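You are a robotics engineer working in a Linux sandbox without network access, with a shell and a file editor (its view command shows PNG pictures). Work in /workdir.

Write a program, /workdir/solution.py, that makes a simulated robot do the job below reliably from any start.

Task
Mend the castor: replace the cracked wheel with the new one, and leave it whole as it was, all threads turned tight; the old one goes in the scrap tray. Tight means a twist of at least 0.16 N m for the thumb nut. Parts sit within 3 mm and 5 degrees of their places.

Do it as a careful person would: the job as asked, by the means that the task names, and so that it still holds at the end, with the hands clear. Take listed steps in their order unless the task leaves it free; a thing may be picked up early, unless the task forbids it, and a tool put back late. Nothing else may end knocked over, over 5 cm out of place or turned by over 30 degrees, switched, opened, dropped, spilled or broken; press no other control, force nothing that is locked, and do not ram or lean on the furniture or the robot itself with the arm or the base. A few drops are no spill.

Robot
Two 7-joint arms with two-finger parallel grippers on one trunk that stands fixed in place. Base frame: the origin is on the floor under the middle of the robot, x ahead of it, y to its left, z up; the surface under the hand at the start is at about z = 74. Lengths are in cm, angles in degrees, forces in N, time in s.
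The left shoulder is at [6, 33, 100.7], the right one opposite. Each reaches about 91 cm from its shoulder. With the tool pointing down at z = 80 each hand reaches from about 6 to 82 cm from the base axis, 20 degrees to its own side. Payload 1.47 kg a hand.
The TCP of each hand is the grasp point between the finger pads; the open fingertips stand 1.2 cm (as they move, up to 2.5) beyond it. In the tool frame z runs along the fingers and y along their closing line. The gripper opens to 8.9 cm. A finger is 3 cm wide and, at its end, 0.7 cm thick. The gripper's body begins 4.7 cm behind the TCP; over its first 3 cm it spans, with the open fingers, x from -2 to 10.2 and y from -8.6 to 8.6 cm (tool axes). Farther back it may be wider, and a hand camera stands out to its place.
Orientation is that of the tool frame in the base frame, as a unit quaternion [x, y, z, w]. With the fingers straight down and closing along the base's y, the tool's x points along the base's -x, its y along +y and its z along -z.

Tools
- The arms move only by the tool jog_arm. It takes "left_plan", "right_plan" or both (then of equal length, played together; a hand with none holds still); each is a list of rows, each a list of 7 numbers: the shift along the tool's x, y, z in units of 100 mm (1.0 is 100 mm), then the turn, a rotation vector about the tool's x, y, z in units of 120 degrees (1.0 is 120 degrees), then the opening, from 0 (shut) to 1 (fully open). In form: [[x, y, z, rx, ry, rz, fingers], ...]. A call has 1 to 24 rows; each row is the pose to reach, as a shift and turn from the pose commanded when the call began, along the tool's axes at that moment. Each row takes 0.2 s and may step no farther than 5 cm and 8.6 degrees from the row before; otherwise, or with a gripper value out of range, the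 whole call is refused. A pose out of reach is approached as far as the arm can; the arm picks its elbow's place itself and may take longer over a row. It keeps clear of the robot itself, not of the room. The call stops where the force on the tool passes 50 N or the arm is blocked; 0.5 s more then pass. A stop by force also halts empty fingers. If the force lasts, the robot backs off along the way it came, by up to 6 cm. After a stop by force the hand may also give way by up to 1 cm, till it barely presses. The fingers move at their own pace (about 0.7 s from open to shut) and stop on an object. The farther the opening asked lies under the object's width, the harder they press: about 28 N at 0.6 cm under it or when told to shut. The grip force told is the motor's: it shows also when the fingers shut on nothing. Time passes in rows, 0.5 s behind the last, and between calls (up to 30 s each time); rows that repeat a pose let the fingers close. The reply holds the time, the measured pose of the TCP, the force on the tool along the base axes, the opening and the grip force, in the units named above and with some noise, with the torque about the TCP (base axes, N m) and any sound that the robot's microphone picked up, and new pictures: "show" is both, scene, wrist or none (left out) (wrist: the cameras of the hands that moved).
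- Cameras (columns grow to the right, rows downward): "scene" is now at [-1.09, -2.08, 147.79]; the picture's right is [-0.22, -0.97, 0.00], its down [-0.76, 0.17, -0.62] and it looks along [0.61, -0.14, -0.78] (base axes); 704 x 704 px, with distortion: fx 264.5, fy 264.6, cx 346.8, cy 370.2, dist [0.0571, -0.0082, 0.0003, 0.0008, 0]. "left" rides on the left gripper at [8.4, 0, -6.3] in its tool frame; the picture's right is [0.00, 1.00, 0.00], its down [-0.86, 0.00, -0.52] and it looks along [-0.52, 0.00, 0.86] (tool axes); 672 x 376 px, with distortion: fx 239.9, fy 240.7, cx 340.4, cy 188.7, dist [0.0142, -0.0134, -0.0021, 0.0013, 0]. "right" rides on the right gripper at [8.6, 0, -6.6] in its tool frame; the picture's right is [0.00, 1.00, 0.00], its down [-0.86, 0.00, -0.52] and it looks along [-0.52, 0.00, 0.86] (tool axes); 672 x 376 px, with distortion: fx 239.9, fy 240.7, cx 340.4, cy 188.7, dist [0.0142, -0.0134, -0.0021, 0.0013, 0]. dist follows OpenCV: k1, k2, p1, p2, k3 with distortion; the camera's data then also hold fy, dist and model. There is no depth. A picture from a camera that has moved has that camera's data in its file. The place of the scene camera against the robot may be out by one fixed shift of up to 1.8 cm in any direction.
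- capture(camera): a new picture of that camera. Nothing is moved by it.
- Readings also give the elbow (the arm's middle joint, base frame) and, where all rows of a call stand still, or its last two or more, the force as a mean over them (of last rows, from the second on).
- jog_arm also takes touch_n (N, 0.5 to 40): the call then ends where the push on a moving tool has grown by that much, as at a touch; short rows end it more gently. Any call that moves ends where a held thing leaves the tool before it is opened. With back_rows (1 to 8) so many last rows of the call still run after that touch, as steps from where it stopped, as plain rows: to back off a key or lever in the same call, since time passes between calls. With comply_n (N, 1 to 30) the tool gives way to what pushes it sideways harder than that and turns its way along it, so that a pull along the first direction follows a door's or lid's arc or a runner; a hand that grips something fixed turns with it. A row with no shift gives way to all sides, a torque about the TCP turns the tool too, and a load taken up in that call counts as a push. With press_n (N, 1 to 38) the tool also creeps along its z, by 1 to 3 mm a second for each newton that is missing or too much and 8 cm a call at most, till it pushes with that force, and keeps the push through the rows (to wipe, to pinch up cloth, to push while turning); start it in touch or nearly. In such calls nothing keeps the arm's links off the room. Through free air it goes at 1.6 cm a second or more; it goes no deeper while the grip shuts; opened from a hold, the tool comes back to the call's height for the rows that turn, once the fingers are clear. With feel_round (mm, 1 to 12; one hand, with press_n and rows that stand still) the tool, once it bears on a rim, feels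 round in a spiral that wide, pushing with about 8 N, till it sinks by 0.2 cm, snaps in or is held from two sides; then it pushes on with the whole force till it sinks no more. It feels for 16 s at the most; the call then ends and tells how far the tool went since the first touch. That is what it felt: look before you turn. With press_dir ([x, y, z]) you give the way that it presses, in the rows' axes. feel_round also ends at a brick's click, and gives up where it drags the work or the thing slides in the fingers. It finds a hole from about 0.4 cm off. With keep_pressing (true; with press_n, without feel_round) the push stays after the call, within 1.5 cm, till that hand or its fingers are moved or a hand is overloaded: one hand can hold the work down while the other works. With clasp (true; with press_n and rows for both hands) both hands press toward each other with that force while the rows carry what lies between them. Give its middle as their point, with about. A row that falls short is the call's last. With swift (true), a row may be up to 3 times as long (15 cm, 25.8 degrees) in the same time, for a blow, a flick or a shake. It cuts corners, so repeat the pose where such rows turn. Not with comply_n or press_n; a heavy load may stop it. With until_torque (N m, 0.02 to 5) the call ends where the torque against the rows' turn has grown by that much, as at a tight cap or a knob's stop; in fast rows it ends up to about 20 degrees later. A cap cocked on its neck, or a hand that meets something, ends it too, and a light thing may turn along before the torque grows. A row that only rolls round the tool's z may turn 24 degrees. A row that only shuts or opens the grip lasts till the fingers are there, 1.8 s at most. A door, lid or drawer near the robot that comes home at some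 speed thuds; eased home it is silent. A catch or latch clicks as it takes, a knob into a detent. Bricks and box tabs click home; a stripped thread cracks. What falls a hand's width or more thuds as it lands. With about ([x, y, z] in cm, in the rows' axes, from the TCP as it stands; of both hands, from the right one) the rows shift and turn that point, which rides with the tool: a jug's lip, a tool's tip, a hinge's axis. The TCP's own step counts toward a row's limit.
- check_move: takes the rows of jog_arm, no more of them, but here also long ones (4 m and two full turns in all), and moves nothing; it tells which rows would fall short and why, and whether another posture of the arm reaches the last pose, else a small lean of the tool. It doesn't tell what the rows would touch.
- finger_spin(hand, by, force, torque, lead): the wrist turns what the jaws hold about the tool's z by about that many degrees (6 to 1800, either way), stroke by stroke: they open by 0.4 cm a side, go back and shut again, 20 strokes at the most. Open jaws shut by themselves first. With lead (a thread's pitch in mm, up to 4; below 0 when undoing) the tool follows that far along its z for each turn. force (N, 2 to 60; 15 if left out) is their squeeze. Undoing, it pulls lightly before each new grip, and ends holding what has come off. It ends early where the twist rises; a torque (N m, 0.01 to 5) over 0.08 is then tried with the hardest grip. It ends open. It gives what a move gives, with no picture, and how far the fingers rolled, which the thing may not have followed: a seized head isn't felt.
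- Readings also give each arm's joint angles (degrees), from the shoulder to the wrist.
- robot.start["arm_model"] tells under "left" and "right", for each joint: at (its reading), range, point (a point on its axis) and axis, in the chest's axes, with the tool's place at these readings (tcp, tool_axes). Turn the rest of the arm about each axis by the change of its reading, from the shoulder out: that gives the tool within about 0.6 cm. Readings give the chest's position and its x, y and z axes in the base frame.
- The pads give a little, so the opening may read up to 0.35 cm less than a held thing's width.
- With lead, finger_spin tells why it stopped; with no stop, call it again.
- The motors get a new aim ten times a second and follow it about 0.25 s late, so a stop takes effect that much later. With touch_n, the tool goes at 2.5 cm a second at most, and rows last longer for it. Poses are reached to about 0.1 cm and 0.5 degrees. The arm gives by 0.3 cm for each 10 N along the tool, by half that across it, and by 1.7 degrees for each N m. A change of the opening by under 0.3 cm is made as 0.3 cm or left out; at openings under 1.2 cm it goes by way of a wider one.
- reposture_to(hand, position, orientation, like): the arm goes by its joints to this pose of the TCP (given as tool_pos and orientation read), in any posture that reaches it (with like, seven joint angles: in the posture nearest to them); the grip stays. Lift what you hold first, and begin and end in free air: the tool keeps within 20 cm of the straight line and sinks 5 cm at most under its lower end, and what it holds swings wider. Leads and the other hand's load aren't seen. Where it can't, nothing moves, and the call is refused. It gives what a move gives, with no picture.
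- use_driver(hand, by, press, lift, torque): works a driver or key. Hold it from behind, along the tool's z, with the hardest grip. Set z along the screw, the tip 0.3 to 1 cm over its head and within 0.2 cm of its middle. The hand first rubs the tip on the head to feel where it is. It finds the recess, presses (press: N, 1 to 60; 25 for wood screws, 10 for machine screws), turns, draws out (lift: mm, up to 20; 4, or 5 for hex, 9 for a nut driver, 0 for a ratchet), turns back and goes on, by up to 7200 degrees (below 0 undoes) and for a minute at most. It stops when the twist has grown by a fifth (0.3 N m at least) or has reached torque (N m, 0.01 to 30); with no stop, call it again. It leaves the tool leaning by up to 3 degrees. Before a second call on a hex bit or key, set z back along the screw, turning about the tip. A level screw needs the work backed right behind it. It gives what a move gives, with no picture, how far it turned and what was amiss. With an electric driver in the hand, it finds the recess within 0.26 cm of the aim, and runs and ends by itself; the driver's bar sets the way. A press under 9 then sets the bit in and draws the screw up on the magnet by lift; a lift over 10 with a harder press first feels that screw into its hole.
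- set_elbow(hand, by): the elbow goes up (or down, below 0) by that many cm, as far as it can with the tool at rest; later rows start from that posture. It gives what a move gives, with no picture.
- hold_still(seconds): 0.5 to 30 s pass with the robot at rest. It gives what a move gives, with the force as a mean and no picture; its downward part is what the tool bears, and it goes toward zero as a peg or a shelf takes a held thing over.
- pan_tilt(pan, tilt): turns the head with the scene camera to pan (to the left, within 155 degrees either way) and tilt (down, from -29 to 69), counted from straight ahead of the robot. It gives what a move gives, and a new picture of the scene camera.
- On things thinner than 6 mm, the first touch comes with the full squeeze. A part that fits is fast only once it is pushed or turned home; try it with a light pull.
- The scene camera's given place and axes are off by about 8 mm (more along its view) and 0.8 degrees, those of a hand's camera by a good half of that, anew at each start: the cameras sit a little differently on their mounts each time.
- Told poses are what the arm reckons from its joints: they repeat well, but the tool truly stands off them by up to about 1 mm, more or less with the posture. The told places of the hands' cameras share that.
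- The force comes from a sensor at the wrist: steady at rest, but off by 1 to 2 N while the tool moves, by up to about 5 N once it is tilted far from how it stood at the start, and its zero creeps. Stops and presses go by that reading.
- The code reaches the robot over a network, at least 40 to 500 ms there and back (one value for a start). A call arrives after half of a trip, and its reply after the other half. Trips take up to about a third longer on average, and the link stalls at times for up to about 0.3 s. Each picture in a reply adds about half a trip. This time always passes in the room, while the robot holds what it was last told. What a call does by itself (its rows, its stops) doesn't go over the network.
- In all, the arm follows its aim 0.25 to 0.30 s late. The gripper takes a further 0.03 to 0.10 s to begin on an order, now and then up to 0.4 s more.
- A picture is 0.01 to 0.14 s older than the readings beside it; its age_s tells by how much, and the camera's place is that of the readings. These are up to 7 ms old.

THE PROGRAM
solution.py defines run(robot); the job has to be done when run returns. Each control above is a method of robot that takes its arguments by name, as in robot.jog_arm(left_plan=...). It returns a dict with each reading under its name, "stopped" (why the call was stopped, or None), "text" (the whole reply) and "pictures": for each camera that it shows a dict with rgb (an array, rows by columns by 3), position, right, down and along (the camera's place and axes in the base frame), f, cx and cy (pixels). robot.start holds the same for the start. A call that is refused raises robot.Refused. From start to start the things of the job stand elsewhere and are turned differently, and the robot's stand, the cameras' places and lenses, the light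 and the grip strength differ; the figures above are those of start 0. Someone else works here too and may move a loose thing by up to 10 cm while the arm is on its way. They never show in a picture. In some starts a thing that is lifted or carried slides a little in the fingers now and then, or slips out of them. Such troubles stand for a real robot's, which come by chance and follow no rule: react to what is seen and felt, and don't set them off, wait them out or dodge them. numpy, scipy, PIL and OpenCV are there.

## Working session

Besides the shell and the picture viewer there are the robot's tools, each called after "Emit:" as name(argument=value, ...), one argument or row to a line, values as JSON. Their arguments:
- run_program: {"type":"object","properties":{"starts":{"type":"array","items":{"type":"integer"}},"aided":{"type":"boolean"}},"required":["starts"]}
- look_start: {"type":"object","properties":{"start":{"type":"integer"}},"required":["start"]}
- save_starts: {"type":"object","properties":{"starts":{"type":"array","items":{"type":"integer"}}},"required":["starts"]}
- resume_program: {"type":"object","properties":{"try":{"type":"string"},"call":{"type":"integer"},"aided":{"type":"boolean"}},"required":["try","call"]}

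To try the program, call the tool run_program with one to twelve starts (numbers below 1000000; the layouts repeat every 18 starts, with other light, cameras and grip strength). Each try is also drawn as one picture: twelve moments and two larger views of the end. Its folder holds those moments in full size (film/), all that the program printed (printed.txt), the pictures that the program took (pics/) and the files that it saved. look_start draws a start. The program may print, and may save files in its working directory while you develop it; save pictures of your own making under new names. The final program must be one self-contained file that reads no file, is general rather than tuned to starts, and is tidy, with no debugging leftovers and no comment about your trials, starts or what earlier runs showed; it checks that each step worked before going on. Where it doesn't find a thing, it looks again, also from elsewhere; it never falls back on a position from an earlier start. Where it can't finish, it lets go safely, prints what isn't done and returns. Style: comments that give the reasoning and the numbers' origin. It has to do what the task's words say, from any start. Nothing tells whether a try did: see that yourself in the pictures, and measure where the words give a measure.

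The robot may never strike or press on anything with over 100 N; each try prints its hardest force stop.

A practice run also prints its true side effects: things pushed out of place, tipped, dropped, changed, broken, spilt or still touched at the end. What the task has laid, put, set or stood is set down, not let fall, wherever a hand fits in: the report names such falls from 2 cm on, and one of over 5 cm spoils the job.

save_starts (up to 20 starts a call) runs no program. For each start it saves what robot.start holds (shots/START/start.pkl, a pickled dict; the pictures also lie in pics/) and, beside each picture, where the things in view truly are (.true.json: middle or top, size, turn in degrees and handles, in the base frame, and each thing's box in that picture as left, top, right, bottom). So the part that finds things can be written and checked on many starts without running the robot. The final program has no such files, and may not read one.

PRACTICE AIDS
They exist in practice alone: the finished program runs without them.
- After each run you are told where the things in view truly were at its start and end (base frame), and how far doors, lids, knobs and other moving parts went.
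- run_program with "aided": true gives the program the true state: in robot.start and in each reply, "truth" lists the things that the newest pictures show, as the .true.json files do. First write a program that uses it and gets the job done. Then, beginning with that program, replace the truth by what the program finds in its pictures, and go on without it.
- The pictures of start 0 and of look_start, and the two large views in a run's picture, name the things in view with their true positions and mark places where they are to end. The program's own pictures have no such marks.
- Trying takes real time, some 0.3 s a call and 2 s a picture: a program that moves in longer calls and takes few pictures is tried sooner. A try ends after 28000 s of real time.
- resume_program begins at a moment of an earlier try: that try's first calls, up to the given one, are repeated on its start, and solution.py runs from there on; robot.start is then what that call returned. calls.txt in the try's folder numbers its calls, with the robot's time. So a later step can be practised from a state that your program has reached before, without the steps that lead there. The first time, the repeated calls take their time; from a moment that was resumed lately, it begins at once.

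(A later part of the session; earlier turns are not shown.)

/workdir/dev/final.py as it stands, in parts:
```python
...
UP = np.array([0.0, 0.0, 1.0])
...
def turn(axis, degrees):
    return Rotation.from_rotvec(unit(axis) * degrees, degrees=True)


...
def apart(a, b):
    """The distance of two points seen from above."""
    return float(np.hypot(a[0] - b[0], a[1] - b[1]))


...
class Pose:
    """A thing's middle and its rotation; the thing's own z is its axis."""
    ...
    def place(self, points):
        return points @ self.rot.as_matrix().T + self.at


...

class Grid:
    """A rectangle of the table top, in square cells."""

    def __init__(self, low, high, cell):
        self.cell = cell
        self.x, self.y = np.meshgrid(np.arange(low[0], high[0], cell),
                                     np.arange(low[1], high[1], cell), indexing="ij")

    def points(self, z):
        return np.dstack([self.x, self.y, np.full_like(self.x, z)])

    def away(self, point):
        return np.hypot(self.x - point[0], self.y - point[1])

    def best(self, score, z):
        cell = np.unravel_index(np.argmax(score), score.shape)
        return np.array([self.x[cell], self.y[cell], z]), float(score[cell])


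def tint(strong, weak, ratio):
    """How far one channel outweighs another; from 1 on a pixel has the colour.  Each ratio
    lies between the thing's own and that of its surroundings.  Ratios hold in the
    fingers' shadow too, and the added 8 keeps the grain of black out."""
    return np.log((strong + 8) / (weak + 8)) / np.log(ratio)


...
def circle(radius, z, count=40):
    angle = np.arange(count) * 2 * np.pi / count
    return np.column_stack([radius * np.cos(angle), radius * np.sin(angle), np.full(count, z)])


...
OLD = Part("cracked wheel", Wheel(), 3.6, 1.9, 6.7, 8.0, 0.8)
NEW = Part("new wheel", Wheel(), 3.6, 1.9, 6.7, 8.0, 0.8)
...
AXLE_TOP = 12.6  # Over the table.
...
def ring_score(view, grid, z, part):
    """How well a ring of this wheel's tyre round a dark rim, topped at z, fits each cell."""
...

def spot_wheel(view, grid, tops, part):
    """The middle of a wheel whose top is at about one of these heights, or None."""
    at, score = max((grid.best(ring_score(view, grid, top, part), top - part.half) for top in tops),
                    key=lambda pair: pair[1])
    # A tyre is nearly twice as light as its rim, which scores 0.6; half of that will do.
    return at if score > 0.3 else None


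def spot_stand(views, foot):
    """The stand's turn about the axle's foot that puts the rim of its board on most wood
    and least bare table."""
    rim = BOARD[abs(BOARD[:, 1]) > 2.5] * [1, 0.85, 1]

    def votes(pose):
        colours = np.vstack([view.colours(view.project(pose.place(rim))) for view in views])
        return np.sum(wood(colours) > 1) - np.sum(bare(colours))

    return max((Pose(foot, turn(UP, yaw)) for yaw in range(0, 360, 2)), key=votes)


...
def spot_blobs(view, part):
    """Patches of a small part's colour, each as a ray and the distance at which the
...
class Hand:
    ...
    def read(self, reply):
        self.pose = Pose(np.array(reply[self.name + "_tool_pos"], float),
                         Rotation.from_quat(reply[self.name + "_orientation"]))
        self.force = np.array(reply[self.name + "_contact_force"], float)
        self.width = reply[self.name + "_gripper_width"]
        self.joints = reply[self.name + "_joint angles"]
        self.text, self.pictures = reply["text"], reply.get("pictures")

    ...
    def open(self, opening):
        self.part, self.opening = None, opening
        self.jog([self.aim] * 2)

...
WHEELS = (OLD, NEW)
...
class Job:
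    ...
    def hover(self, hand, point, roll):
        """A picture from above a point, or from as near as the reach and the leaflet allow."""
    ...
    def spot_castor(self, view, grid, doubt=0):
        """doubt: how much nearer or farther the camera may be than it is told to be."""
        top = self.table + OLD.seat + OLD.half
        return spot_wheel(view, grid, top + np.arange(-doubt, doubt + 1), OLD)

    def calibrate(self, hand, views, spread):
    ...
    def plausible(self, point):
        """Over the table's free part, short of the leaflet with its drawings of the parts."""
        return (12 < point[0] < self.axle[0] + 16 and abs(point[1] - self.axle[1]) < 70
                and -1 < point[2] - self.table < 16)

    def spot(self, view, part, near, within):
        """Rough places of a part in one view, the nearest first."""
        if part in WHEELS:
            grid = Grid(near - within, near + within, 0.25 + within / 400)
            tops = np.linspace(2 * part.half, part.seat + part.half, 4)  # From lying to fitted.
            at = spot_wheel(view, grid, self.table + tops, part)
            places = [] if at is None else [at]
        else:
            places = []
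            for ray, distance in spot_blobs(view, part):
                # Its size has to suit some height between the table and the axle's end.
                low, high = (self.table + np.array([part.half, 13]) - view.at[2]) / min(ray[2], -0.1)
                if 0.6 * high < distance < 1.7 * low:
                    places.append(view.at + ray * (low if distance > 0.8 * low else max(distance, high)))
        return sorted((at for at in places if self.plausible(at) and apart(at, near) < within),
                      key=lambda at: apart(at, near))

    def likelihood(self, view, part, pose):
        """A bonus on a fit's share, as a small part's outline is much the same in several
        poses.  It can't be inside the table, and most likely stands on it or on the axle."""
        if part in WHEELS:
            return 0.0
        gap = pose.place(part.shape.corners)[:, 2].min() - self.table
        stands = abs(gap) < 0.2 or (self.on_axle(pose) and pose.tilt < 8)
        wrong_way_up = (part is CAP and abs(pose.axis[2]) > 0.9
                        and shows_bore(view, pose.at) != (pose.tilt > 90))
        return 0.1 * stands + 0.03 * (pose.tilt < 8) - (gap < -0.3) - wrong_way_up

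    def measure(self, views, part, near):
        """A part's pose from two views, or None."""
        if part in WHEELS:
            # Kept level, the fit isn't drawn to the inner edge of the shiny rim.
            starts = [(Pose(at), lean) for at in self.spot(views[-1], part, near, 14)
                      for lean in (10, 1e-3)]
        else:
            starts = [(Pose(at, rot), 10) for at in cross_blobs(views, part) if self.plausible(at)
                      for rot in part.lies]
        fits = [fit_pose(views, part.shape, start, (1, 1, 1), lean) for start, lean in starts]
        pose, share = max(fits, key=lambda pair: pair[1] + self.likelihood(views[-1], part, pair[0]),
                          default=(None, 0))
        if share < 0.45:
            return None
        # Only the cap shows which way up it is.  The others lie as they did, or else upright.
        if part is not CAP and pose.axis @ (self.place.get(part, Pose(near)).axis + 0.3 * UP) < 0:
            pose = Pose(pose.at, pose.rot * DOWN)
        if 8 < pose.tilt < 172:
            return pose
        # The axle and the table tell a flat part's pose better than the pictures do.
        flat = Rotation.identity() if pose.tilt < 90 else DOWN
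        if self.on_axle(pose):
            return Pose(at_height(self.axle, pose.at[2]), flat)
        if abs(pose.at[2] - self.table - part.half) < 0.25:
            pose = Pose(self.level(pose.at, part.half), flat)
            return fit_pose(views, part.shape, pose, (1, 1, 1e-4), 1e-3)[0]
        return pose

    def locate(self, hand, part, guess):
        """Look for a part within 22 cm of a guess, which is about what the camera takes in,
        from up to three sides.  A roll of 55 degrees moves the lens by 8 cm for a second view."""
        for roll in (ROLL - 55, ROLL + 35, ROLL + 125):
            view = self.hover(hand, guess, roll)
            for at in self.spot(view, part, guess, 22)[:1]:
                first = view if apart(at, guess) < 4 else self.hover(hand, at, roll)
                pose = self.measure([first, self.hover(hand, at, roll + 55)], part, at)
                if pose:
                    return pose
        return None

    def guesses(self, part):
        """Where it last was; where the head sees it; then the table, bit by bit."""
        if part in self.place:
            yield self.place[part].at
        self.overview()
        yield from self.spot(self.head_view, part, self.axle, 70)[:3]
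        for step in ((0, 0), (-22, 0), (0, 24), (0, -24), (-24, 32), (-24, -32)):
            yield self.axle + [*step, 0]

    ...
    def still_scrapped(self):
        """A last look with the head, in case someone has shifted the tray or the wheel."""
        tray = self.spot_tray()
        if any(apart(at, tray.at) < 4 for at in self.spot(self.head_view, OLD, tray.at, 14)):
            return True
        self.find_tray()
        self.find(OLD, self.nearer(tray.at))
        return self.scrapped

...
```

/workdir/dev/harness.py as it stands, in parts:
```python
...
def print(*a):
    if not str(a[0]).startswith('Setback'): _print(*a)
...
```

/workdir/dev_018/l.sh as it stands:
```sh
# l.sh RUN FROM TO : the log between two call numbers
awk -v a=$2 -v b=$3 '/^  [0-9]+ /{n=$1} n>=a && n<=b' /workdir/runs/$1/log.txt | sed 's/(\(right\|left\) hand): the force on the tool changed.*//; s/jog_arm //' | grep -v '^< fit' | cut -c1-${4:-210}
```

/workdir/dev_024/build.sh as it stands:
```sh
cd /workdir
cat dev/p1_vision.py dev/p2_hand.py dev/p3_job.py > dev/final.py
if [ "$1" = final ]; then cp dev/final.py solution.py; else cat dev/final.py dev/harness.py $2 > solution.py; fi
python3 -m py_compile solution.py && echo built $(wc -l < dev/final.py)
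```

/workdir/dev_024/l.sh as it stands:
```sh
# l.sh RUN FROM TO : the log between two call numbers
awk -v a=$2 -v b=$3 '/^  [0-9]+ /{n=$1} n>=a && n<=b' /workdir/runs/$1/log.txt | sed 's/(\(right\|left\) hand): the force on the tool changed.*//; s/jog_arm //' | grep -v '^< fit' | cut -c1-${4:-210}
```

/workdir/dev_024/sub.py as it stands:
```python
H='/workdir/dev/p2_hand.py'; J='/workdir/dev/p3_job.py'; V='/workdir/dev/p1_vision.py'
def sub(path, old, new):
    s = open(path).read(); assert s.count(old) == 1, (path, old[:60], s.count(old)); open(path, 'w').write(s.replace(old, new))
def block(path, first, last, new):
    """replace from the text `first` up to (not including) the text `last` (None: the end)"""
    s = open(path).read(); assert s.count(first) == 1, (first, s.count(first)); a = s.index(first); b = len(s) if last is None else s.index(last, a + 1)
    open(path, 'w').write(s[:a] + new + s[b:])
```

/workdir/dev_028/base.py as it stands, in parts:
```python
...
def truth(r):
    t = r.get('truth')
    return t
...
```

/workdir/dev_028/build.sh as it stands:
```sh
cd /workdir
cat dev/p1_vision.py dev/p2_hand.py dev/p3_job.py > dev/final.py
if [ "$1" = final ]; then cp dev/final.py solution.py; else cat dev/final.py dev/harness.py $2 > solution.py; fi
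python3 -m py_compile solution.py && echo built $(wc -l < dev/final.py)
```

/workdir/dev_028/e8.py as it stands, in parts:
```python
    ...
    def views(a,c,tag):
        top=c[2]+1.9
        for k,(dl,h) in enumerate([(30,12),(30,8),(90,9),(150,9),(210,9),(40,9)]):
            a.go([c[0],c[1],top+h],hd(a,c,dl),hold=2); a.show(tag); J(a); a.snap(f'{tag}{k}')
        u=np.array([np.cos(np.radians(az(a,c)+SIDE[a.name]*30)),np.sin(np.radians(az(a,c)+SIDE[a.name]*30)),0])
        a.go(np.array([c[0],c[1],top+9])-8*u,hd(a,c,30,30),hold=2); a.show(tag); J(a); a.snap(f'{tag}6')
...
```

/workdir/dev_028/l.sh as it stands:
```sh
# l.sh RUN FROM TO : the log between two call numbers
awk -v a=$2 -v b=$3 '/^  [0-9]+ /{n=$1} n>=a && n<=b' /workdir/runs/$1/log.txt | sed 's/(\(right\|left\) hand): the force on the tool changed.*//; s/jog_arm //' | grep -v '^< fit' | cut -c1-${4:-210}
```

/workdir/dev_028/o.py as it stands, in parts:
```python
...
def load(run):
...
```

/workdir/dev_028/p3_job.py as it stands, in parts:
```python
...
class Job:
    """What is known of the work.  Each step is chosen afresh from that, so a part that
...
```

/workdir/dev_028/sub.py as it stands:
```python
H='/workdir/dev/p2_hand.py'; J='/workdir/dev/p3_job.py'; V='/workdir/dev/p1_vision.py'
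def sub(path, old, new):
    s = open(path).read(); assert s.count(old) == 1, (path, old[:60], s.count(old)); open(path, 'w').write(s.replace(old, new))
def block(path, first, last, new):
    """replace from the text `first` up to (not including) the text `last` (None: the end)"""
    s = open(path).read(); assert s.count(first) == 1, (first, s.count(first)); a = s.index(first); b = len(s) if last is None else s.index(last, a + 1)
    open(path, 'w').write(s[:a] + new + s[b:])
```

View /tmp/v.png

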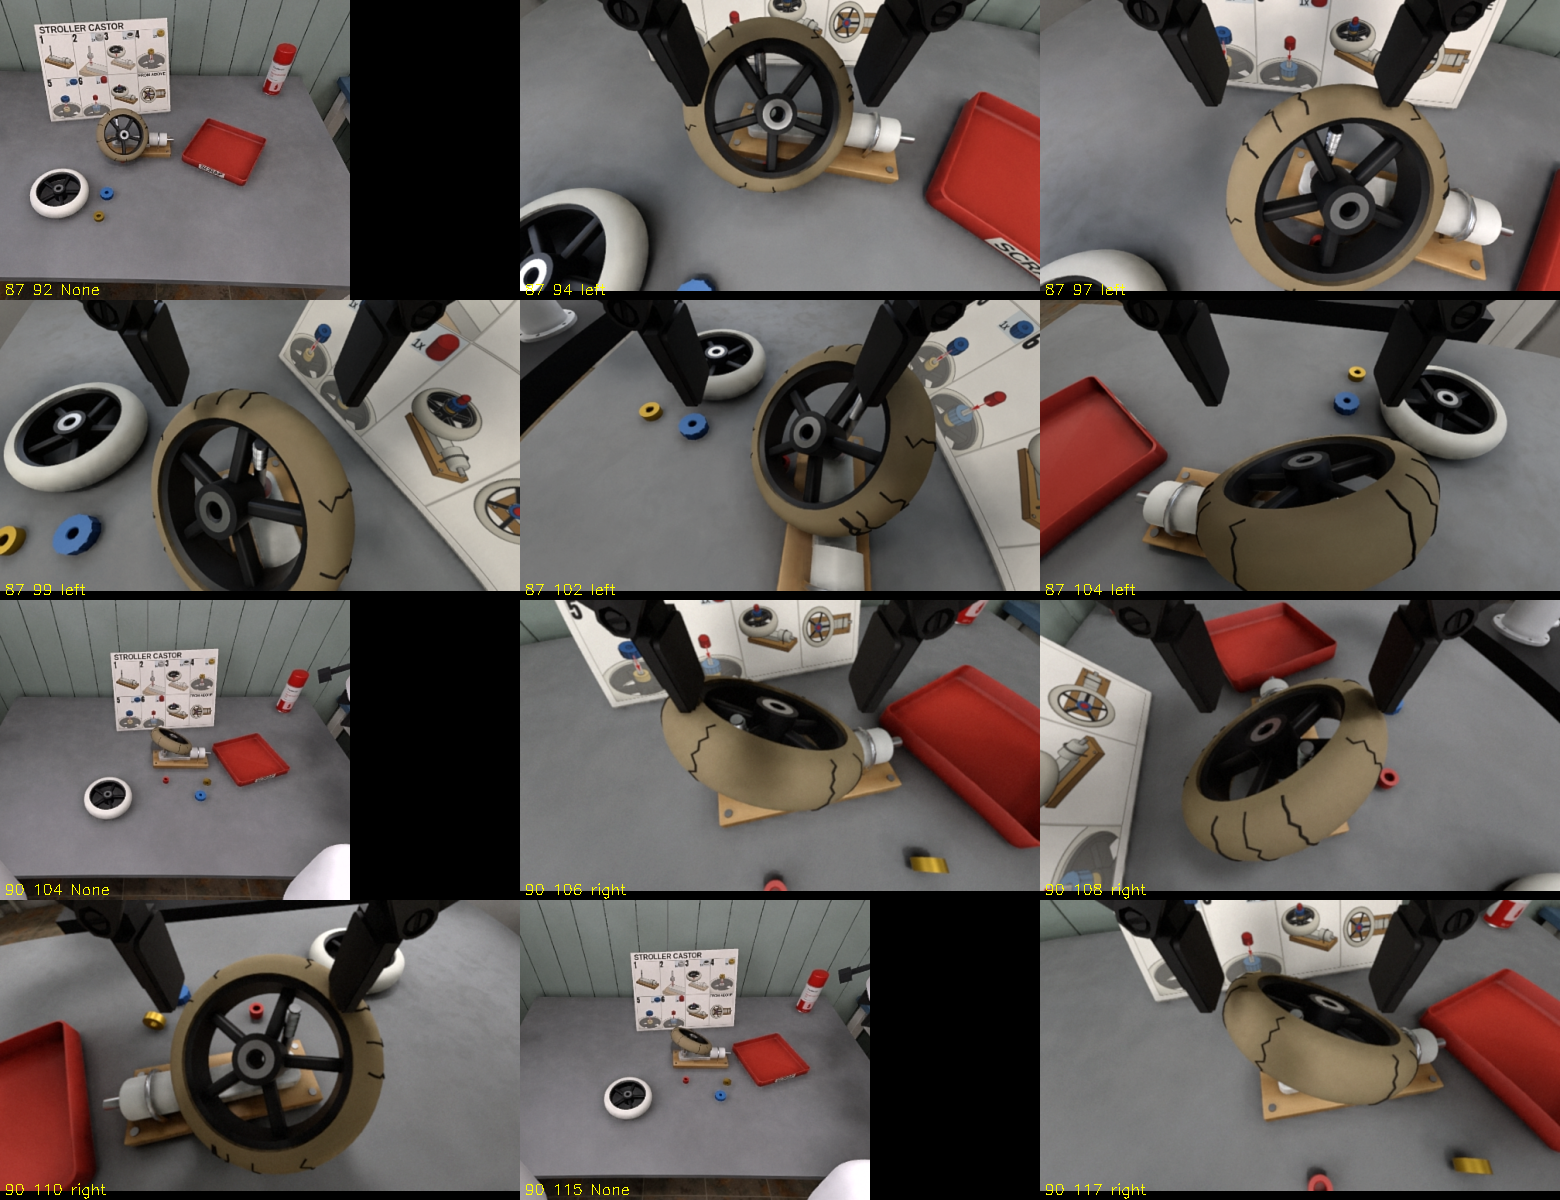

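```bash
cd /workdir; cat dev/t7.py; python3 dev/t7.py 2>&1 | tail -80
```

```text
"""natural slips: where the hand was and where the part came to rest"""
import sys,re,glob
for run in sys.argv[1:]:
    try: L=open(run+'/log.txt').read().split('\n')
    except: continue
    axle=[l for l in L if l.startswith('CAL')][-1].split('axle')[1] if any(l.startswith('CAL') for l in L) else ''
    for i,l in enumerate(L):
        if l.startswith('!!') and 'has left' in l and not any(x.startswith('DROP') for x in L[i-3:i]):
            name=re.search(r': the (.*) has left',l)[1]
            call=[x for x in L[:i] if re.match(r'  \d+ ',x)][-1]
            grip=[x for x in L[:i] if re.match(r'  \d+ ',x)]
            k=len(grip)-2
            while k>0 and (float(re.search(r' g([\d.]+)',grip[k])[1])>15 if ' g' in grip[k] else True): k-=1
            seen=next((x for x in L[i:] if x.startswith('SEEN') and name in x),'')
            print(run[5:], l.split('SNAG in ')[1].split(':')[0], name, 'axle',axle, 'from',re.search(r'p\[.*?\]',grip[k+1])[0], 'dt',round(float(call.split()[1])-float(grip[k+1].split()[1]),1), 'at',re.search(r'p\[.*?\]',call)[0], '->', seen.split('true')[-1] if 'true' in seen else seen[:90])
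```

```bash
cd /workdir; for s in 83 85; do echo == $s; grep -n -E '^(DROP|!!|SEEN|> (pick|put_down|scrap|set_aside|fetch))' runs/029_start$s/log.txt | cut -c1-190 | sed -n 1,60p; done
```

```text
== 83
63:> set_aside(cap)
64:> pick(left, cap)
78:> put_down(left, [54.05, 22.06, 73.89])
96:> set_aside(thumb nut)
97:> pick(left, thumb nut)
116:> put_down(left, [48.05, 18.06, 73.89])
137:> set_aside(collar)
138:> pick(left, collar)
152:> put_down(left, [49.05, 26.56, 73.89])
170:> scrap()
176:> fetch(cracked wheel, right, None)
177:> pick(left, cracked wheel, None)
191:> put_down(left, [49.05, 0.06, 73.89])
193:DROP cracked wheel 1 2.0
195:!! 88 t=357.4 SNAG in put_down: the cracked wheel has left the fingers
213:SEEN 96 cracked wheel Pose([66.82, 9.68, 77.84],tilt 18.9 yaw 1) share 0.95 err [0.02, 0.08, -0.06] true [66.8, 9.6, 77.9] tilt 19
216:> scrap()
239:> fetch(cracked wheel, right, [59.44, -23.98, 74.29])
252:SEEN 108 cracked wheel Pose([66.82, 9.66, 77.84],tilt 19.0 yaw 1) share 0.96 err [0.02, 0.06, -0.06] true [66.8, 9.6, 77.9] tilt 19
255:> pick(left, cracked wheel, None)
272:!! 116 t=413.9 SNAG in pick: the cracked wheel has left the fingers
294:SEEN 127 cracked wheel Pose([66.82, 11.5, 77.87],tilt 17.4 yaw 1) share 0.92 err [0.02, 0.1, -0.13] true [66.8, 11.4, 78.0] tilt 17
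297:> scrap()
320:> fetch(cracked wheel, right, [59.42, -23.98, 74.29])
333:SEEN 139 cracked wheel Pose([66.83, 11.53, 77.85],tilt 17.2 yaw 1) share 0.95 err [0.03, 0.13, -0.15] true [66.8, 11.4, 78.0] tilt 17
336:> pick(left, cracked wheel, None)
352:!! 147 t=473.8 SNAG in pick: the cracked wheel has left the fingers
375:SEEN 159 cracked wheel Pose([66.84, 10.2, 78.09],tilt 21.4 yaw 1) share 0.96 err [0.04, 0.1, -0.11] true [66.8, 10.1, 78.2] tilt 21
378:> scrap()
401:> fetch(cracked wheel, right, [59.43, -23.99, 74.29])
414:SEEN 171 cracked wheel Pose([66.81, 10.21, 78.07],tilt 21.3 yaw 1) share 0.95 err [0.01, 0.11, -0.13] true [66.8, 10.1, 78.2] tilt 21
417:> pick(left, cracked wheel, None)
435:!! 181 t=537.3 SNAG in pick: the cracked wheel has left the fingers
458:SEEN 193 cracked wheel Pose([57.19, 10.09, 75.79],tilt 0.0 yaw 0) share 0.95 err [0.09, 0.09, -0.11] true [57.1, 10.0, 75.9] tilt 0
461:> scrap()
487:> fetch(cracked wheel, right, [59.42, -23.99, 74.29])
499:SEEN 206 cracked wheel Pose([57.07, 10.05, 75.79],tilt 0.0 yaw 0) share 0.94 err [-0.03, 0.05, -0.11] true [57.1, 10.0, 75.9] tilt 0
502:> pick(right, cracked wheel, [59.42, -23.99, 74.29])
520:> put_down(right, [59.42, -23.99, 74.29])
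546:SEEN 228 cracked wheel Pose([59.49, -23.91, 76.18],tilt 0.1 yaw -0) share 0.81 err [-0.01, 0.09, -0.12] true [59.5, -24.0, 76.3] tilt 0
557:> fetch(new wheel, left, [71.05, 10.06, 80.75])
571:SEEN 236 new wheel Pose([66.21, 28.28, 75.79],tilt 0.0 yaw -0) share 0.89 err [0.01, 0.08, -0.11] true [66.2, 28.2, 75.9] tilt 0
574:> pick(left, new wheel, [71.05, 10.06, 80.75])
594:DROP new wheel -1 6.7
596:!! 247 t=657.7 SNAG in thread_on: the new wheel has left the fingers
618:SEEN 258 new wheel Pose([67.46, 27.14, 75.79],tilt 0.0 yaw -0) share 0.87 err [0.06, 0.04, -0.11] true [67.4, 27.1, 75.9] tilt 0
623:> fetch(new wheel, left, [71.05, 10.06, 80.75])
634:SEEN 262 new wheel Pose([67.47, 27.12, 75.79],tilt 0.0 yaw -0) share 0.90 err [0.07, 0.02, -0.11] true [67.4, 27.1, 75.9] tilt 0
637:> pick(left, new wheel, [71.05, 10.06, 80.75])
690:SEEN 289 new wheel Pose([71.05, 10.06, 80.42],tilt 0.0 yaw 0) share 0.80 err [0.05, 0.06, -0.28] true [71.0, 10.0, 80.7] tilt 0
702:> fetch(collar, left, [71.05, 10.06, 80.75])
712:SEEN 296 collar Pose([49.08, 26.49, 74.44],tilt 0.0 yaw -0) share 0.91 err [0.08, -0.01, -0.06] true [49.0, 26.5, 74.5] tilt 0
715:> pick(left, collar, [71.05, 10.06, 80.75])
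768:SEEN 324 collar Pose([71.05, 10.06, 83.02],tilt 0.0 yaw 0) share 0.77 err [0.05, 0.16, -0.08] true [71.0, 9.9, 83.1] tilt 0
780:> fetch(thumb nut, left, [71.05, 10.06, 80.75])
790:SEEN 331 thumb nut Pose([48.06, 18.0, 74.59],tilt 0.0 yaw 0) share 0.90 err [0.06, -0.0, -0.11] true [48.0, 18.0, 74.7] tilt 0
793:> pick(left, thumb nut, [71.05, 10.06, 80.75])
814:DROP thumb nut -1 4.8
816:!! 343 t=823.2 SNAG in thread_on: the thumb nut has left the fingers
853:SEEN 362 thumb nut Pose([85.09, 48.26, 75.6],tilt 89.1 yaw 143) share 0.96 err [0.09, 0.06, -0.2] true [85.0, 48.2, 75.8] tilt 90
== 85
63:> set_aside(cap)
64:> pick(left, cap)
78:> put_down(left, [40.49, 20.49, 73.95])
96:> set_aside(thumb nut)
97:> pick(left, thumb nut)
116:> put_down(left, [41.99, 11.99, 73.95])
118:DROP thumb nut 1 5.1
120:!! 55 t=299.3 SNAG in put_down: the thumb nut has left the fingers
145:SEEN 70 thumb nut Pose([57.46, 12.11, 77.49],tilt 87.4 yaw 8) share 0.65 err [-0.04, 0.01, -0.11] true [57.5, 12.1, 77.6] tilt 87
148:> set_aside(collar)
149:> pick(left, collar)
164:> put_down(left, [39.49, 27.49, 73.95])
182:> scrap()
188:> fetch(cracked wheel, right, None)
189:> pick(left, cracked wheel, None)
203:> put_down(left, [38.99, -0.01, 73.95])
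222:> set_aside(thumb nut)
232:SEEN 105 thumb nut Pose([57.46, 12.14, 77.56],tilt 87.7 yaw 8) share 0.94 err [-0.04, 0.04, -0.04] true [57.5, 12.1, 77.6] tilt 87
235:> pick(left, thumb nut)
257:> put_down(left, [39.49, 41.49, 73.95])
290:SEEN 135 thumb nut Pose([39.03, 43.06, 74.65],tilt 0.0 yaw -0) share 0.93 err [0.03, -0.04, -0.05] true [39.0, 43.1, 74.7] tilt 0
293:> scrap()
316:> fetch(cracked wheel, right, [57.24, -19.43, 74.35])
328:SEEN 146 cracked wheel Pose([39.08, 0.06, 75.85],tilt 0.0 yaw 0) share 0.94 err [-0.02, -0.04, -0.05] true [39.1, 0.1, 75.9] tilt 0
331:> pick(right, cracked wheel, [57.24, -19.43, 74.35])
348:> put_down(right, [57.24, -19.43, 74.35])
373:SEEN 168 cracked wheel Pose([57.28, -19.4, 76.19],tilt 0.0 yaw 0) share 0.83 err [0.08, 0.0, -0.11] true [57.2, -19.4, 76.3] tilt 0
384:> fetch(new wheel, left, [60.99, 9.99, 80.68])
398:SEEN 176 new wheel Pose([51.95, 25.47, 75.85],tilt 0.0 yaw -0) share 0.92 err [0.05, -0.03, -0.05] true [51.9, 25.5, 75.9] tilt 0
401:> pick(left, new wheel, [60.99, 9.99, 80.68])
422:DROP new wheel -1 2.4
424:!! 187 t=571.6 SNAG in thread_on: the new wheel has left the fingers
442:SEEN 195 new wheel None share 0.00 true [59.0, 13.6, 78.9] tilt 24
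455:SEEN 201 new wheel Pose([59.0, 13.61, 78.84],tilt 24.6 yaw 1) share 0.83 err [0.0, 0.01, -0.06] true [59.0, 13.6, 78.9] tilt 24
460:> fetch(new wheel, left, [60.99, 9.99, 80.68])
475:SEEN 209 new wheel None share 0.00 true [59.0, 13.6, 78.9] tilt 24
488:SEEN 215 new wheel Pose([59.0, 13.58, 78.81],tilt 24.8 yaw 1) share 0.88 err [-0.0, -0.02, -0.09] true [59.0, 13.6, 78.9] tilt 24
491:> pick(left, new wheel, [60.99, 9.99, 80.68])
510:!! 225 t=651.0 SNAG in pick: the new wheel has left the fingers
533:SEEN 237 new wheel None share 0.00 true [60.2, 13.9, 78.8] tilt 26
544:SEEN 243 new wheel Pose([59.77, 14.02, 77.88],tilt 24.1 yaw -1) share 0.48 err [-0.43, 0.12, -0.92] true [60.2, 13.9, 78.8] tilt 26
549:> fetch(new wheel, left, [60.99, 9.99, 80.68])
563:SEEN 250 new wheel None share 0.00 true [60.2, 13.9, 78.8] tilt 26
576:SEEN 256 new wheel Pose([60.18, 13.89, 78.69],tilt 25.8 yaw 0) share 0.89 err [-0.02, -0.01, -0.11] true [60.2, 13.9, 78.8] tilt 26
579:> pick(left, new wheel, [60.99, 9.99, 80.68])
598:!! 266 t=728.6 SNAG in pick: the new wheel has left the fingers
621:SEEN 278 new wheel Pose([62.05, 14.25, 77.58],tilt 18.4 yaw -1) share 0.79 err [-0.05, -0.05, -0.22] true [62.1, 14.3, 77.8] tilt 17
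626:> fetch(new wheel, left, [60.99, 9.99, 80.68])
637:SEEN 282 new wheel Pose([62.04, 14.24, 77.61],tilt 18.5 yaw -1) share 0.78 err [-0.06, -0.06, -0.19] true [62.1, 14.3, 77.8] tilt 17
640:> pick(left, new wheel, [60.99, 9.99, 80.68])
666:!! 293 t=777.9 SNAG in thread_on: the new wheel sits badly in the fingers
675:> put_down(left, [38.99, -0.01, 73.95])
696:> fetch(new wheel, left, [60.99, 9.99, 80.68])
707:SEEN 309 new wheel Pose([39.1, -0.02, 75.85],tilt 0.0 yaw -0) share 0.91 err [-0.0, -0.02, -0.05] true [39.1, 0.0, 75.9] tilt 0
710:> pick(left, new wheel, [60.99, 9.99, 80.68])
766:SEEN 336 new wheel Pose([60.99, 9.99, 80.54],tilt 0.0 yaw 0) share 0.80 err [-0.01, -0.01, -0.16] true [61.0, 10.0, 80.7] tilt 0
778:> fetch(collar, left, [60.99, 9.99, 80.68])
788:SEEN 343 collar Pose([39.52, 27.48, 74.5],tilt 0.0 yaw -0) share 0.91 err [0.02, -0.02, 0.0] true [39.5, 27.5, 74.5] tilt 0
791:> pick(left, collar, [60.99, 9.99, 80.68])
844:SEEN 371 collar Pose([60.99, 9.99, 83.15],tilt 0.0 yaw 0) share 0.77 err [-0.01, 0.09, 0.05] true [61.0, 9.9, 83.1] tilt 0
```

```bash
cd /workdir; python3 dev/t7.py runs/01[4-9]_* runs/02[0-9]_* 2>&1 | cut -c1-220 > /tmp/slips.txt; wc -l /tmp/slips.txt; grep wheel /tmp/slips.txt; sh dev/l.sh 029_start83 108 117 230
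```

```text
48 /tmp/slips.txt
017_start11 pick new wheel axle  [71.0, 9.98, 80.62] from p[66.06, 28.04, 79.11] dt 3.5 at p[66.12, 28.12, 90.24] ->  [66.1, 28.2, 75.9] tilt 0
017_start5 put_down new wheel axle  [65.99, -5.01, 80.64] from p[60.5, 24.8, 79.08] dt 4.8 at p[60.48, 24.87, 92.77] ->  [60.5, 24.9, 75.9] tilt 0
017_start8 draw_off cracked wheel axle  [60.97, 0.02, 80.73] from p[61.05, -0.06, 84.0] dt 2.4 at p[60.98, -0.08, 88.79] ->  [61.0, 0.0, 80.7] tilt 0
017_start8 draw_off cracked wheel axle  [60.97, 0.02, 80.73] from p[60.99, -0.06, 83.96] dt 1.6 at p[61.04, -0.01, 86.75] ->  [61.0, 0.0, 80.7] tilt 0
018_start21 pick new wheel axle  [61.0, -4.97, 80.67] from p[60.11, 16.43, 80.34] dt 0.0 at p[60.11, 16.43, 80.34] ->  [60.0, 16.4, 75.9] tilt 0
018_start22 pick cracked wheel axle  [61.07, -0.06, 80.64] from p[38.05, -9.07, 79.1] dt 4.1 at p[37.99, -9.09, 88.74] ->  [38.0, -9.0, 75.9] tilt 0
018_start25 pick new wheel axle  [66.08, 9.97, 80.6] from p[61.49, 28.63, 79.15] dt 3.4 at p[61.49, 28.69, 91.14] ->  [62.8, 28.9, 75.9] tilt 0
018_start25 pick new wheel axle  [66.08, 9.97, 80.6] from p[62.83, 28.95, 79.13] dt 4.1 at p[62.85, 28.83, 91.07] ->  [61.9, 28.7, 75.9] tilt 0
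019_start33 put_down cracked wheel axle  [71.0, 9.96, 80.76] from p[70.99, 9.94, 83.78] dt 6.1 at p[57.73, -1.07, 92.65] ->  [57.6, 4.3, 75.9] tilt 0
022_start64 pick cracked wheel axle  [61.01, -0.11, 79.64] from p[38.56, -2.62, 79.2] dt 3.1 at p[38.53, -2.63, 86.25] ->  [38.2, -2.8, 75.9] tilt 0
024_start74 draw_off cracked wheel axle  [60.98, -9.98, 80.67] from p[61.02, -9.99, 83.93] dt 2.1 at p[61.0, -10.04, 86.28] ->  [61.0, -10.0, 80.7] tilt 0
028_start65 put_down cracked wheel axle  [71.04, 9.95, 79.67] from p[71.04, 9.92, 83.89] dt 7.5 at p[49.05, -0.07, 85.78] ->  [48.5, -0.8, 75.9] tilt 0
028_start65 pick new wheel axle  [71.04, 9.95, 79.67] from p[66.2, 28.11, 79.15] dt 4.2 at p[66.18, 28.21, 90.99] ->  [65.2, 28.4, 75.9] tilt 0
028_start65 pick new wheel axle  [71.04, 9.95, 79.67] from p[65.25, 28.35, 79.12] dt 4.3 at p[65.34, 28.32, 91.07] ->  [62.2, 28.7, 75.9] tilt 0
028_start74 pick new wheel axle  [60.97, -10.0, 80.69] from p[62.19, 23.97, 79.11] dt 3.9 at p[62.16, 23.99, 91.04] ->  [60.7, 24.0, 75.9] tilt 0
029_start83 pick cracked wheel axle  [71.02, 10.04, 80.75] from p[65.89, 10.09, 80.93] dt 3.7 at p[62.53, 11.63, 90.87] ->  [66.8, 11.4, 78.0] tilt 17
029_start83 pick cracked wheel axle  [71.02, 10.04, 80.75] from p[66.03, 12.03, 81.01] dt 3.4 at p[62.84, 14.01, 90.77] ->  [66.8, 10.1, 78.2] tilt 21
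029_start83 pick cracked wheel axle  [71.02, 10.04, 80.75] from p[65.67, 10.42, 81.13] dt 3.6 at p[62.11, 11.1, 90.91] ->  [57.1, 10.0, 75.9] tilt 0
029_start85 pick new wheel axle  [61.03, 10.02, 80.68] from p[58.8, 14.91, 81.79] dt 4.2 at p[58.33, 19.32, 90.9] ->  [60.2, 13.9, 78.8] tilt 26
029_start85 pick new wheel axle  [61.03, 10.02, 80.68] from p[60.18, 15.36, 81.62] dt 4.6 at p[60.13, 19.65, 90.98] ->  [62.1, 14.3, 77.8] tilt 17
029_start92 pick new wheel axle  [61.02, -10.02, 80.74] from p[62.34, 23.92, 81.02] dt 0.0 at p[62.34, 23.92, 81.02] ->  [62.7, 23.9, 75.9] tilt 0
  108 396.8 l {'show': 'wrist'} p[66.83, 9.65, 89.35] F[0.2, -0.2, 0.5] w8.88 g0.1 J[38, 43, -27, 72, 19, 70, -100] 
      T new wheel [66.2, 28.2, 75.9] 0; brass col [49.0, 26.5, 74.5] 0; thumb nut [48.0, 18.0, 74.7] 0; axle cap [54.0, 22.0, 74.9] 0; cracked w [66.8, 9.6, 77.9] 19
< spot = ([67.31, 10.46, 75.79])
SEEN 108 cracked wheel Pose([66.82, 9.66, 77.84],tilt 19.0 yaw 1) share 0.96 err [0.02, 0.06, -0.06] true [66.8, 9.6, 77.9] tilt 19
< locate = Pose([66.82, 9.66, 77.84],tilt 19.0 yaw 1)
< find = left
> pick(left, cracked wheel, None)
> plan_grip(left, cracked wheel, None)
< plan_grip = Pose([65.86, 10.11, 80.94],tilt 160.0 yaw -25)
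> reach_for(left, cracked wheel, Pose([65.86, 10.11, 80.94],tilt 160.0 yaw -25))
  109 398.5 l  p[66.8, 9.64, 92.73] F[0.3, 0.0, 0.4] w8.88 g0.0 J[39, 42, -29, 68, 20, 75, -100] 
  110 401.7 l  p[62.56, 11.66, 90.9] F[0.6, -0.1, 0.3] w5.37 g0.1 J[62, 24, -46, 111, 31, 36, -26] 
  111 406.0 l {'touch_n': 4} p[65.11, 10.48, 83.23] F[0.1, 0.0, 0.2] w5.37 g0.0 J[54, 36, -37, 106, 42, 30, -33] 
  112 408.6 l {'touch_n': 3.0} p[65.89, 10.08, 80.92] F[0.3, 0.2, 0.5] w5.37 g0.1 J[52, 39, -34, 103, 44, 29, -34] 
< reach_for = [-3.28, 1.54, 9.95]
  113 410.2 l  p[65.89, 10.09, 80.93] F[0.7, 0.2, 0.5] w3.51 g28.0 J[52, 39, -34, 103, 44, 29, -34] 
  114 411.1 l {'show': 'wrist'} p[65.88, 10.09, 80.93] F[0.7, 0.4, 0.6] w3.51 g28.0 J[52, 39, -34, 103, 44, 29, -34] 
      T new wheel [66.2, 28.2, 75.9] 0; brass col [49.0, 26.5, 74.5] 0; thumb nut [48.0, 18.0, 74.7] 0; axle cap [54.0, 22.0, 74.9] 0; cracked w [66.8, 9.6, 77.9] 19
HOLD 114 cracked wheel ok=True fresh hold [-0.06, 3.25, -0.98] est Pose([66.82, 9.64, 77.85],tilt 18.9 yaw 155) err [0.02, 0.04, -0.05] true tilt 19
  115 412.1 l  p[65.63, 10.23, 81.85] F[5.3, -0.7, -1.8] w3.51 g27.5 J[52, 38, -35, 104, 43, 29, -34] 
  116 413.9 l  p[62.53, 11.63, 90.87] F[0.4, 0.1, 0.5] w0.0 g22.9 J[63, 24, -46, 111, 32, 36, -26] ['stopped in row 5 (left hand): the held thing left the tool; the commanded pose is now the measured one']
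!! 116 t=413.9 SNAG in pick: the cracked wheel has left the fingers
> back_off()
  117 415.2 l  p[62.53, 11.67, 90.84] F[0.3, 0.0, 0.0] w1.8 g0.0 J[63, 24, -46, 111, 32, 36, -26] 
```

```bash
cd /workdir; cat > /tmp/ed.py <<'E'
exec(open('/workdir/dev/sub.py').read())
block(V, 'class Grid:', 'def tint(', '''class Grid:
    """A rectangle in square cells; level, unless it is slanted about its middle."""

    def __init__(self, low, high, cell, slant=Rotation.identity()):
        self.cell, self.slant = cell, slant
        self.x, self.y = np.meshgrid(np.arange(low[0], high[0], cell),
                                     np.arange(low[1], high[1], cell), indexing="ij")

    def points(self, z):
        x, y = self.x.mean(), self.y.mean()
        flat = np.dstack([self.x - x, self.y - y, np.zeros_like(self.x)])
        return Pose(np.array([x, y, z]), self.slant).place(flat)

    def away(self, point):
        return np.hypot(self.x - point[0], self.y - point[1])

    def best(self, score, z):
        cell = np.unravel_index(np.argmax(score), score.shape)
        return self.points(z)[cell], float(score[cell])


''')
block(V, 'def spot_wheel(', 'def spot_stand(', '''def spot_wheel(view, grids, tops, part):
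    """The pose of a wheel whose top lies in one of these grids, at one of these heights, or None."""
    at, score, slant = max(((*grid.best(ring_score(view, grid, top, part), top), grid.slant)
                            for grid, top in product(grids, tops)), key=lambda found: found[1])
    # A tyre is nearly twice as light as its rim, which scores 0.6; half of that will do.
    return Pose(at - part.half * slant.apply(UP), slant) if score > 0.3 else None


''')
sub(J, '''        return spot_wheel(view, grid, top + np.arange(-doubt, doubt + 1), OLD)
''', '''        pose = spot_wheel(view, [grid], top + np.arange(-doubt, doubt + 1), OLD)
        return pose.at if pose else None
''')
block(J, '    def spot(self, view', '    def likelihood(', '''    def spot(self, view, part, near, within):
        """Rough poses of a part in one view, the nearest first."""
        poses = []
        if part in WHEELS:
            grid = Grid(near - within, near + within, 0.25 + within / 400)
            tops = np.linspace(2 * part.half, part.seat + part.half, 4)  # From lying to fitted.
            poses.append(spot_wheel(view, [grid], self.table + tops, part))
            if part in self.fallen:  # It may hang aslant, with the axle between its spokes.
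                grids = [Grid(self.axle - 14, self.axle + 14, 0.3, turn(way, tilt))
                         for way, tilt in product(circle(1, 0, 12), (20, 35, 50))]
                poses.append(spot_wheel(view, grids, self.table + np.linspace(7, AXLE_TOP + 1, 4), part))
        else:
            for ray, distance in spot_blobs(view, part):
                # Its size has to suit some height between the table and the axle's end.
                low, high = (self.table + np.array([part.half, 13]) - view.at[2]) / min(ray[2], -0.1)
                if 0.6 * high < distance < 1.7 * low:
                    poses.append(Pose(view.at + ray * (low if distance > 0.8 * low else max(distance, high))))
        poses = [pose for pose in poses if pose and self.plausible(pose.at) and apart(pose.at, near) < within]
        return sorted(poses, key=lambda pose: apart(pose.at, near))

''')
sub(J, '''            starts = [(Pose(at), lean) for at in self.spot(views[-1], part, near, 14)
                      for lean in (10, 1e-3)]
''', '''            starts = list(product(self.spot(views[-1], part, near, 14), (10, 1e-3)))
''')
sub(J, '''            for at in self.spot(view, part, guess, 22)[:1]:
                first = view if apart(at, guess) < 4 else self.hover(hand, at, roll)
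                pose = self.measure([first, self.hover(hand, at, roll + 55)], part, at)
''', '''            for rough in self.spot(view, part, guess, 22)[:1]:
                first = view if apart(rough.at, guess) < 4 else self.hover(hand, rough.at, roll)
                pose = self.measure([first, self.hover(hand, rough.at, roll + 55)], part, rough.at)
''')
sub(J, '''        yield from self.spot(self.head_view, part, self.axle, 70)[:3]
''', '''        for rough in self.spot(self.head_view, part, self.axle, 70)[:3]:
            yield rough.at
''')
sub(J, '''        if any(apart(at, tray.at) < 4 for at in self.spot(self.head_view, OLD, tray.at, 14)):
''', '''        if any(apart(pose.at, tray.at) < 4 for pose in self.spot(self.head_view, OLD, tray.at, 14)):
''')
E
python3 /tmp/ed.py; sh dev/build.sh; cat dev/t5.py
```

```text
built 1463
# replay all two-view measurements offline
__name__='x'
exec(open('/workdir/dev/t4.py').read()); exec(open('/workdir/dev/p3_job.py').read())
R={}
for run in sys.argv[1:]:
    V=load(run); ks=sorted(V); job=Job.__new__(Job); job.place={}
    for l in open(run+'/log.txt'):
        m=re.match(r'CAL \w+ \[.*?\] table (\S+) axle (\[.*\])',l)
        if m: job.table=float(m[1]); job.axle=np.array(eval(m[2]))
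        m=re.match(r'SEEN (\d+) (.*?) (Pose|None)',l)
        if not m: continue
        n=int(m[1]); nm,part=N[m[2]]; vs=[V[ks[ks.index(n)-1]],V[n]]; t=vs[1].truth.get(nm)
        if not t: continue
        c=np.array(t['centre']); best=[0]; _f=fit
        def fit(*a,**k):
            r=_f(*a,**k); best[0]=max(best[0],r[1]); return r
        p=job.measure(vs,part,c); fit=_f
        if p is None or np.abs(p.at-c).max()>.22 or min(abs(p.tilt-t["tilt"]), abs(180-p.tilt-t["tilt"]) if part is not CAP else 999)>3: print(run,n,nm,p and (p.at.round(2),round(p.tilt,1)),c,t['tilt'],round(best[0],2))
        if p: R.setdefault((nm,bool(job.on_axle(p))),[]).append([best[0],*(p.at-c)])
for k,r in sorted(R.items()):
    r=np.array(r); print('  ',k,len(r),'share',np.quantile(r[:,0],[0,.1,.5]).round(2),'mean',r[:,1:].mean(0).round(2),'sd',r[:,1:].std(0).round(2))
```

```bash
cd /workdir; cat dev/t4.py | head -20; cat > dev/t10.py <<'E'
# slanted search on every picture of a run in which a wheel is in view
__name__='x'
import time
exec(open('/workdir/dev/o.py').read()); exec(open('/workdir/dev/p2_hand.py').read()); exec(open('/workdir/dev/p3_job.py').read())
run,name,lo,hi=sys.argv[1],sys.argv[2],int(sys.argv[3]),int(sys.argv[4]); part={'old':OLD,'new':NEW}[name]
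V=load(run); ks=[k for k in sorted(V) if lo<k<hi]; job=Job.__new__(Job); job.place={}; job.fallen={part}
for l in open(run+'/log.txt'):
    m=re.match(r'CAL \w+ \[.*?\] table (\S+) axle (\[.*\])',l)
    if m: job.table=float(m[1]); job.axle=np.array(eval(m[2]))
prev=None
for k in ks:
    v=V[k]; t=v.truth.get(part.name); t0=time.process_time()
    r=job.spot(v,part,job.axle,22)
    s=f"{k} {v.hand} true {t and (t['centre'],t['tilt'])} spots {[(p.at.round(1).tolist(),round(p.tilt)) for p in r]} {time.process_time()-t0:.1f}s"
    if prev is not None and v.hand==prev.hand and v.hand:
        best=[0]; _f=fit
        def fit(*a,**k):
            r=_f(*a,**k); best[0]=max(best[0],r[1]); return r
        p=job.measure([prev,v],part,job.axle); fit=_f
        s+=f" | meas {p and (p.at.round(2).tolist(),round(p.tilt,1))} {best[0]:.2f}"
    print(s); prev=v
E
(python3 dev/t10.py runs/029_start87 old 88 125 > /tmp/1.txt & python3 dev/t10.py runs/029_start90 old 100 135 > /tmp/2.txt & python3 dev/t10.py runs/029_start85 new 187 216 > /tmp/3.txt & wait); cat /tmp/1.txt /tmp/2.txt /tmp/3.txt | cut -c1-200
```

```text
# in-hand fits, offline
exec(open('/workdir/dev/o.py').read()); exec(open('/workdir/dev/p2_hand.py').read())
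N={'cap': ('axle cap',CAP), 'thumb nut': ('thumb nut',NUT), 'collar': ('brass collar',COLLAR), 'cracked wheel': ('cracked wheel',OLD), 'new wheel': ('new wheel',NEW)}
def cases(runs):
    for run in runs:
        V=load(run); k=0
        for l in open(run+'/log.txt'):
            m=re.match(r'HOLD (\d+) (.*?) ok=(\w+) (fresh)? hold (\[.*?\])',l)
            if not m: continue
            v=V[int(m[1])]; nm,part=N[m[2]]; t=v.truth.get(nm)
            if not t or abs(t['tilt']-(180-v.tool.tilt))>2.5: continue
            k+=1
            if run.endswith('start2') and k>3: break
            p=v.tool.rot.inv().apply(np.array(t['centre'])-v.tool.at)
            yield run,int(m[1]),v,part,p,bool(m[4])
if __name__=='__main__':
    C=[c for c in cases(sorted(glob.glob('runs/017*'))+['runs/015_start0','runs/015_start1']) if c[3] not in (OLD,NEW)]
    class Pinched:
        def __init__(s, solid, lim): s.solid, s.lim = solid, lim
        def marks(s, view, pose, width):
92 None true ([68.5, 8.3, 82.0], 46) spots [([69.7, 7.1, 80.9], 50), ([74.4, 7.5, 77.5], 0)] 2.0s
94 left true ([68.5, 8.3, 82.0], 46) spots [([68.7, 8.6, 81.9], 50), ([77.4, 10.9, 79.1], 0)] 2.0s
97 left true ([68.4, 8.4, 82.0], 45) spots [([69.1, 8.7, 81.8], 35), ([73.2, 6.6, 77.5], 0)] 2.0s | meas None 0.35
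99 left true ([68.4, 8.4, 82.0], 45) spots [([67.7, 12.0, 78.3], 20), ([67.4, 14.5, 75.9], 0)] 2.0s | meas None 0.20
102 left true ([68.4, 8.4, 82.0], 45) spots [([68.7, 9.1, 81.2], 35)] 2.1s | meas None 0.31
104 left true ([68.4, 8.4, 82.0], 45) spots [([68.3, 8.5, 81.0], 50)] 1.9s | meas ([68.4, 8.45, 82.08], 45.3) 0.75
109 None true ([68.4, 8.4, 82.0], 45) spots [([70.8, 7.4, 80.1], 50), ([76.5, 7.8, 75.9], 0)] 2.0s
111 left true ([68.4, 8.4, 82.0], 45) spots [([69.1, 8.9, 81.6], 35), ([73.2, 8.4, 79.1], 0)] 2.0s
113 left true ([68.4, 8.4, 82.0], 45) spots [([69.0, 8.5, 81.6], 35), ([69.2, 17.9, 75.9], 0)] 2.1s | meas None 0.29
115 left true ([68.4, 8.4, 82.0], 45) spots [([68.5, 8.7, 81.3], 50)] 2.1s | meas ([68.43, 8.39, 82.05], 45.2) 0.77
117 left true ([68.4, 8.4, 82.0], 45) spots [] 2.3s | meas None 0.00
122 left true ([68.4, 8.4, 82.0], 45) spots [([68.9, 8.9, 81.5], 35), ([72.9, 7.5, 79.1], 0)] 2.7s | meas ([68.44, 8.38, 82.06], 45.3) 0.52
124 left true ([68.4, 8.4, 82.0], 45) spots [([68.4, 9.0, 81.4], 50)] 2.2s | meas None 0.44
104 None true ([67.6, -7.5, 83.1], 33) spots [] 2.0s
106 right true ([67.6, -7.5, 83.1], 33) spots [([69.3, -10.8, 76.8], 35)] 2.0s
108 right true ([67.6, -7.5, 83.1], 33) spots [([69.8, -10.3, 76.6], 20)] 2.0s | meas None 0.19
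110 right true ([67.6, -7.5, 83.1], 33) spots [([67.6, -6.8, 83.1], 20)] 2.0s | meas None 0.34
115 None true ([67.6, -7.5, 83.1], 33) spots [] 2.0s
117 right true ([67.6, -7.5, 83.1], 33) spots [] 2.0s
119 right true ([67.6, -7.5, 83.1], 33) spots [([68.9, -10.0, 79.6], 35)] 2.1s | meas None 0.35
121 right true ([67.6, -7.5, 83.1], 33) spots [([67.4, -6.8, 83.6], 35)] 2.0s | meas None 0.32
126 right true ([67.6, -7.5, 83.1], 33) spots [] 1.8s | meas None 0.00
128 right true ([67.6, -7.5, 83.1], 33) spots [] 1.7s | meas None 0.00
130 right true ([67.6, -7.5, 83.1], 33) spots [] 1.6s | meas None 0.00
191 None true ([59.0, 13.6, 78.9], 24) spots [([59.3, 14.8, 77.2], 20)] 2.0s
193 left true ([59.0, 13.6, 78.9], 24) spots [([59.6, 13.7, 77.6], 20), ([59.8, 13.9, 75.8], 0)] 2.0s
195 left true ([59.0, 13.6, 78.9], 24) spots [([59.0, 14.0, 77.5], 20)] 2.0s | meas ([58.94, 13.56, 78.74], 25.9) 0.70
197 left true ([59.0, 13.6, 78.9], 24) spots [([58.7, 14.8, 77.2], 20)] 2.1s | meas ([58.93, 13.56, 78.76], 26.0) 0.70
199 left true ([59.0, 13.6, 78.9], 24) spots [([58.4, 13.4, 77.7], 20), ([56.4, 13.3, 75.8], 0)] 2.0s | meas ([58.9, 13.6, 78.72], 25.8) 0.72
201 left true ([59.0, 13.6, 78.9], 24) spots [([58.7, 13.4, 78.4], 35), ([58.9, 13.6, 79.0], 0)] 2.0s | meas ([59.0, 13.6, 78.84], 24.7) 0.82
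207 left true ([59.0, 13.6, 78.9], 24) spots [([61.0, 13.6, 75.8], 0), ([59.6, 13.4, 77.7], 20)] 2.0s | meas ([58.99, 13.53, 78.73], 26.1) 0.83
209 left true ([59.0, 13.6, 78.9], 24) spots [([59.0, 14.3, 77.4], 20)] 2.1s | meas ([58.93, 13.55, 78.74], 26.0) 0.74
211 left true ([59.0, 13.6, 78.9], 24) spots [([58.7, 14.3, 77.4], 20)] 2.4s | meas ([58.92, 13.57, 78.71], 25.8) 0.73
213 left true ([59.0, 13.6, 78.9], 24) spots [([58.4, 13.4, 77.7], 20), ([57.9, 13.0, 77.4], 0)] 2.6s | meas ([59.0, 13.62, 78.87], 24.6) 0.78
215 left true ([59.0, 13.6, 78.9], 24) spots [([58.9, 13.3, 78.2], 20), ([58.9, 13.6, 79.0], 0)] 2.3s | meas ([59.0, 13.58, 78.81], 24.9) 0.88
```

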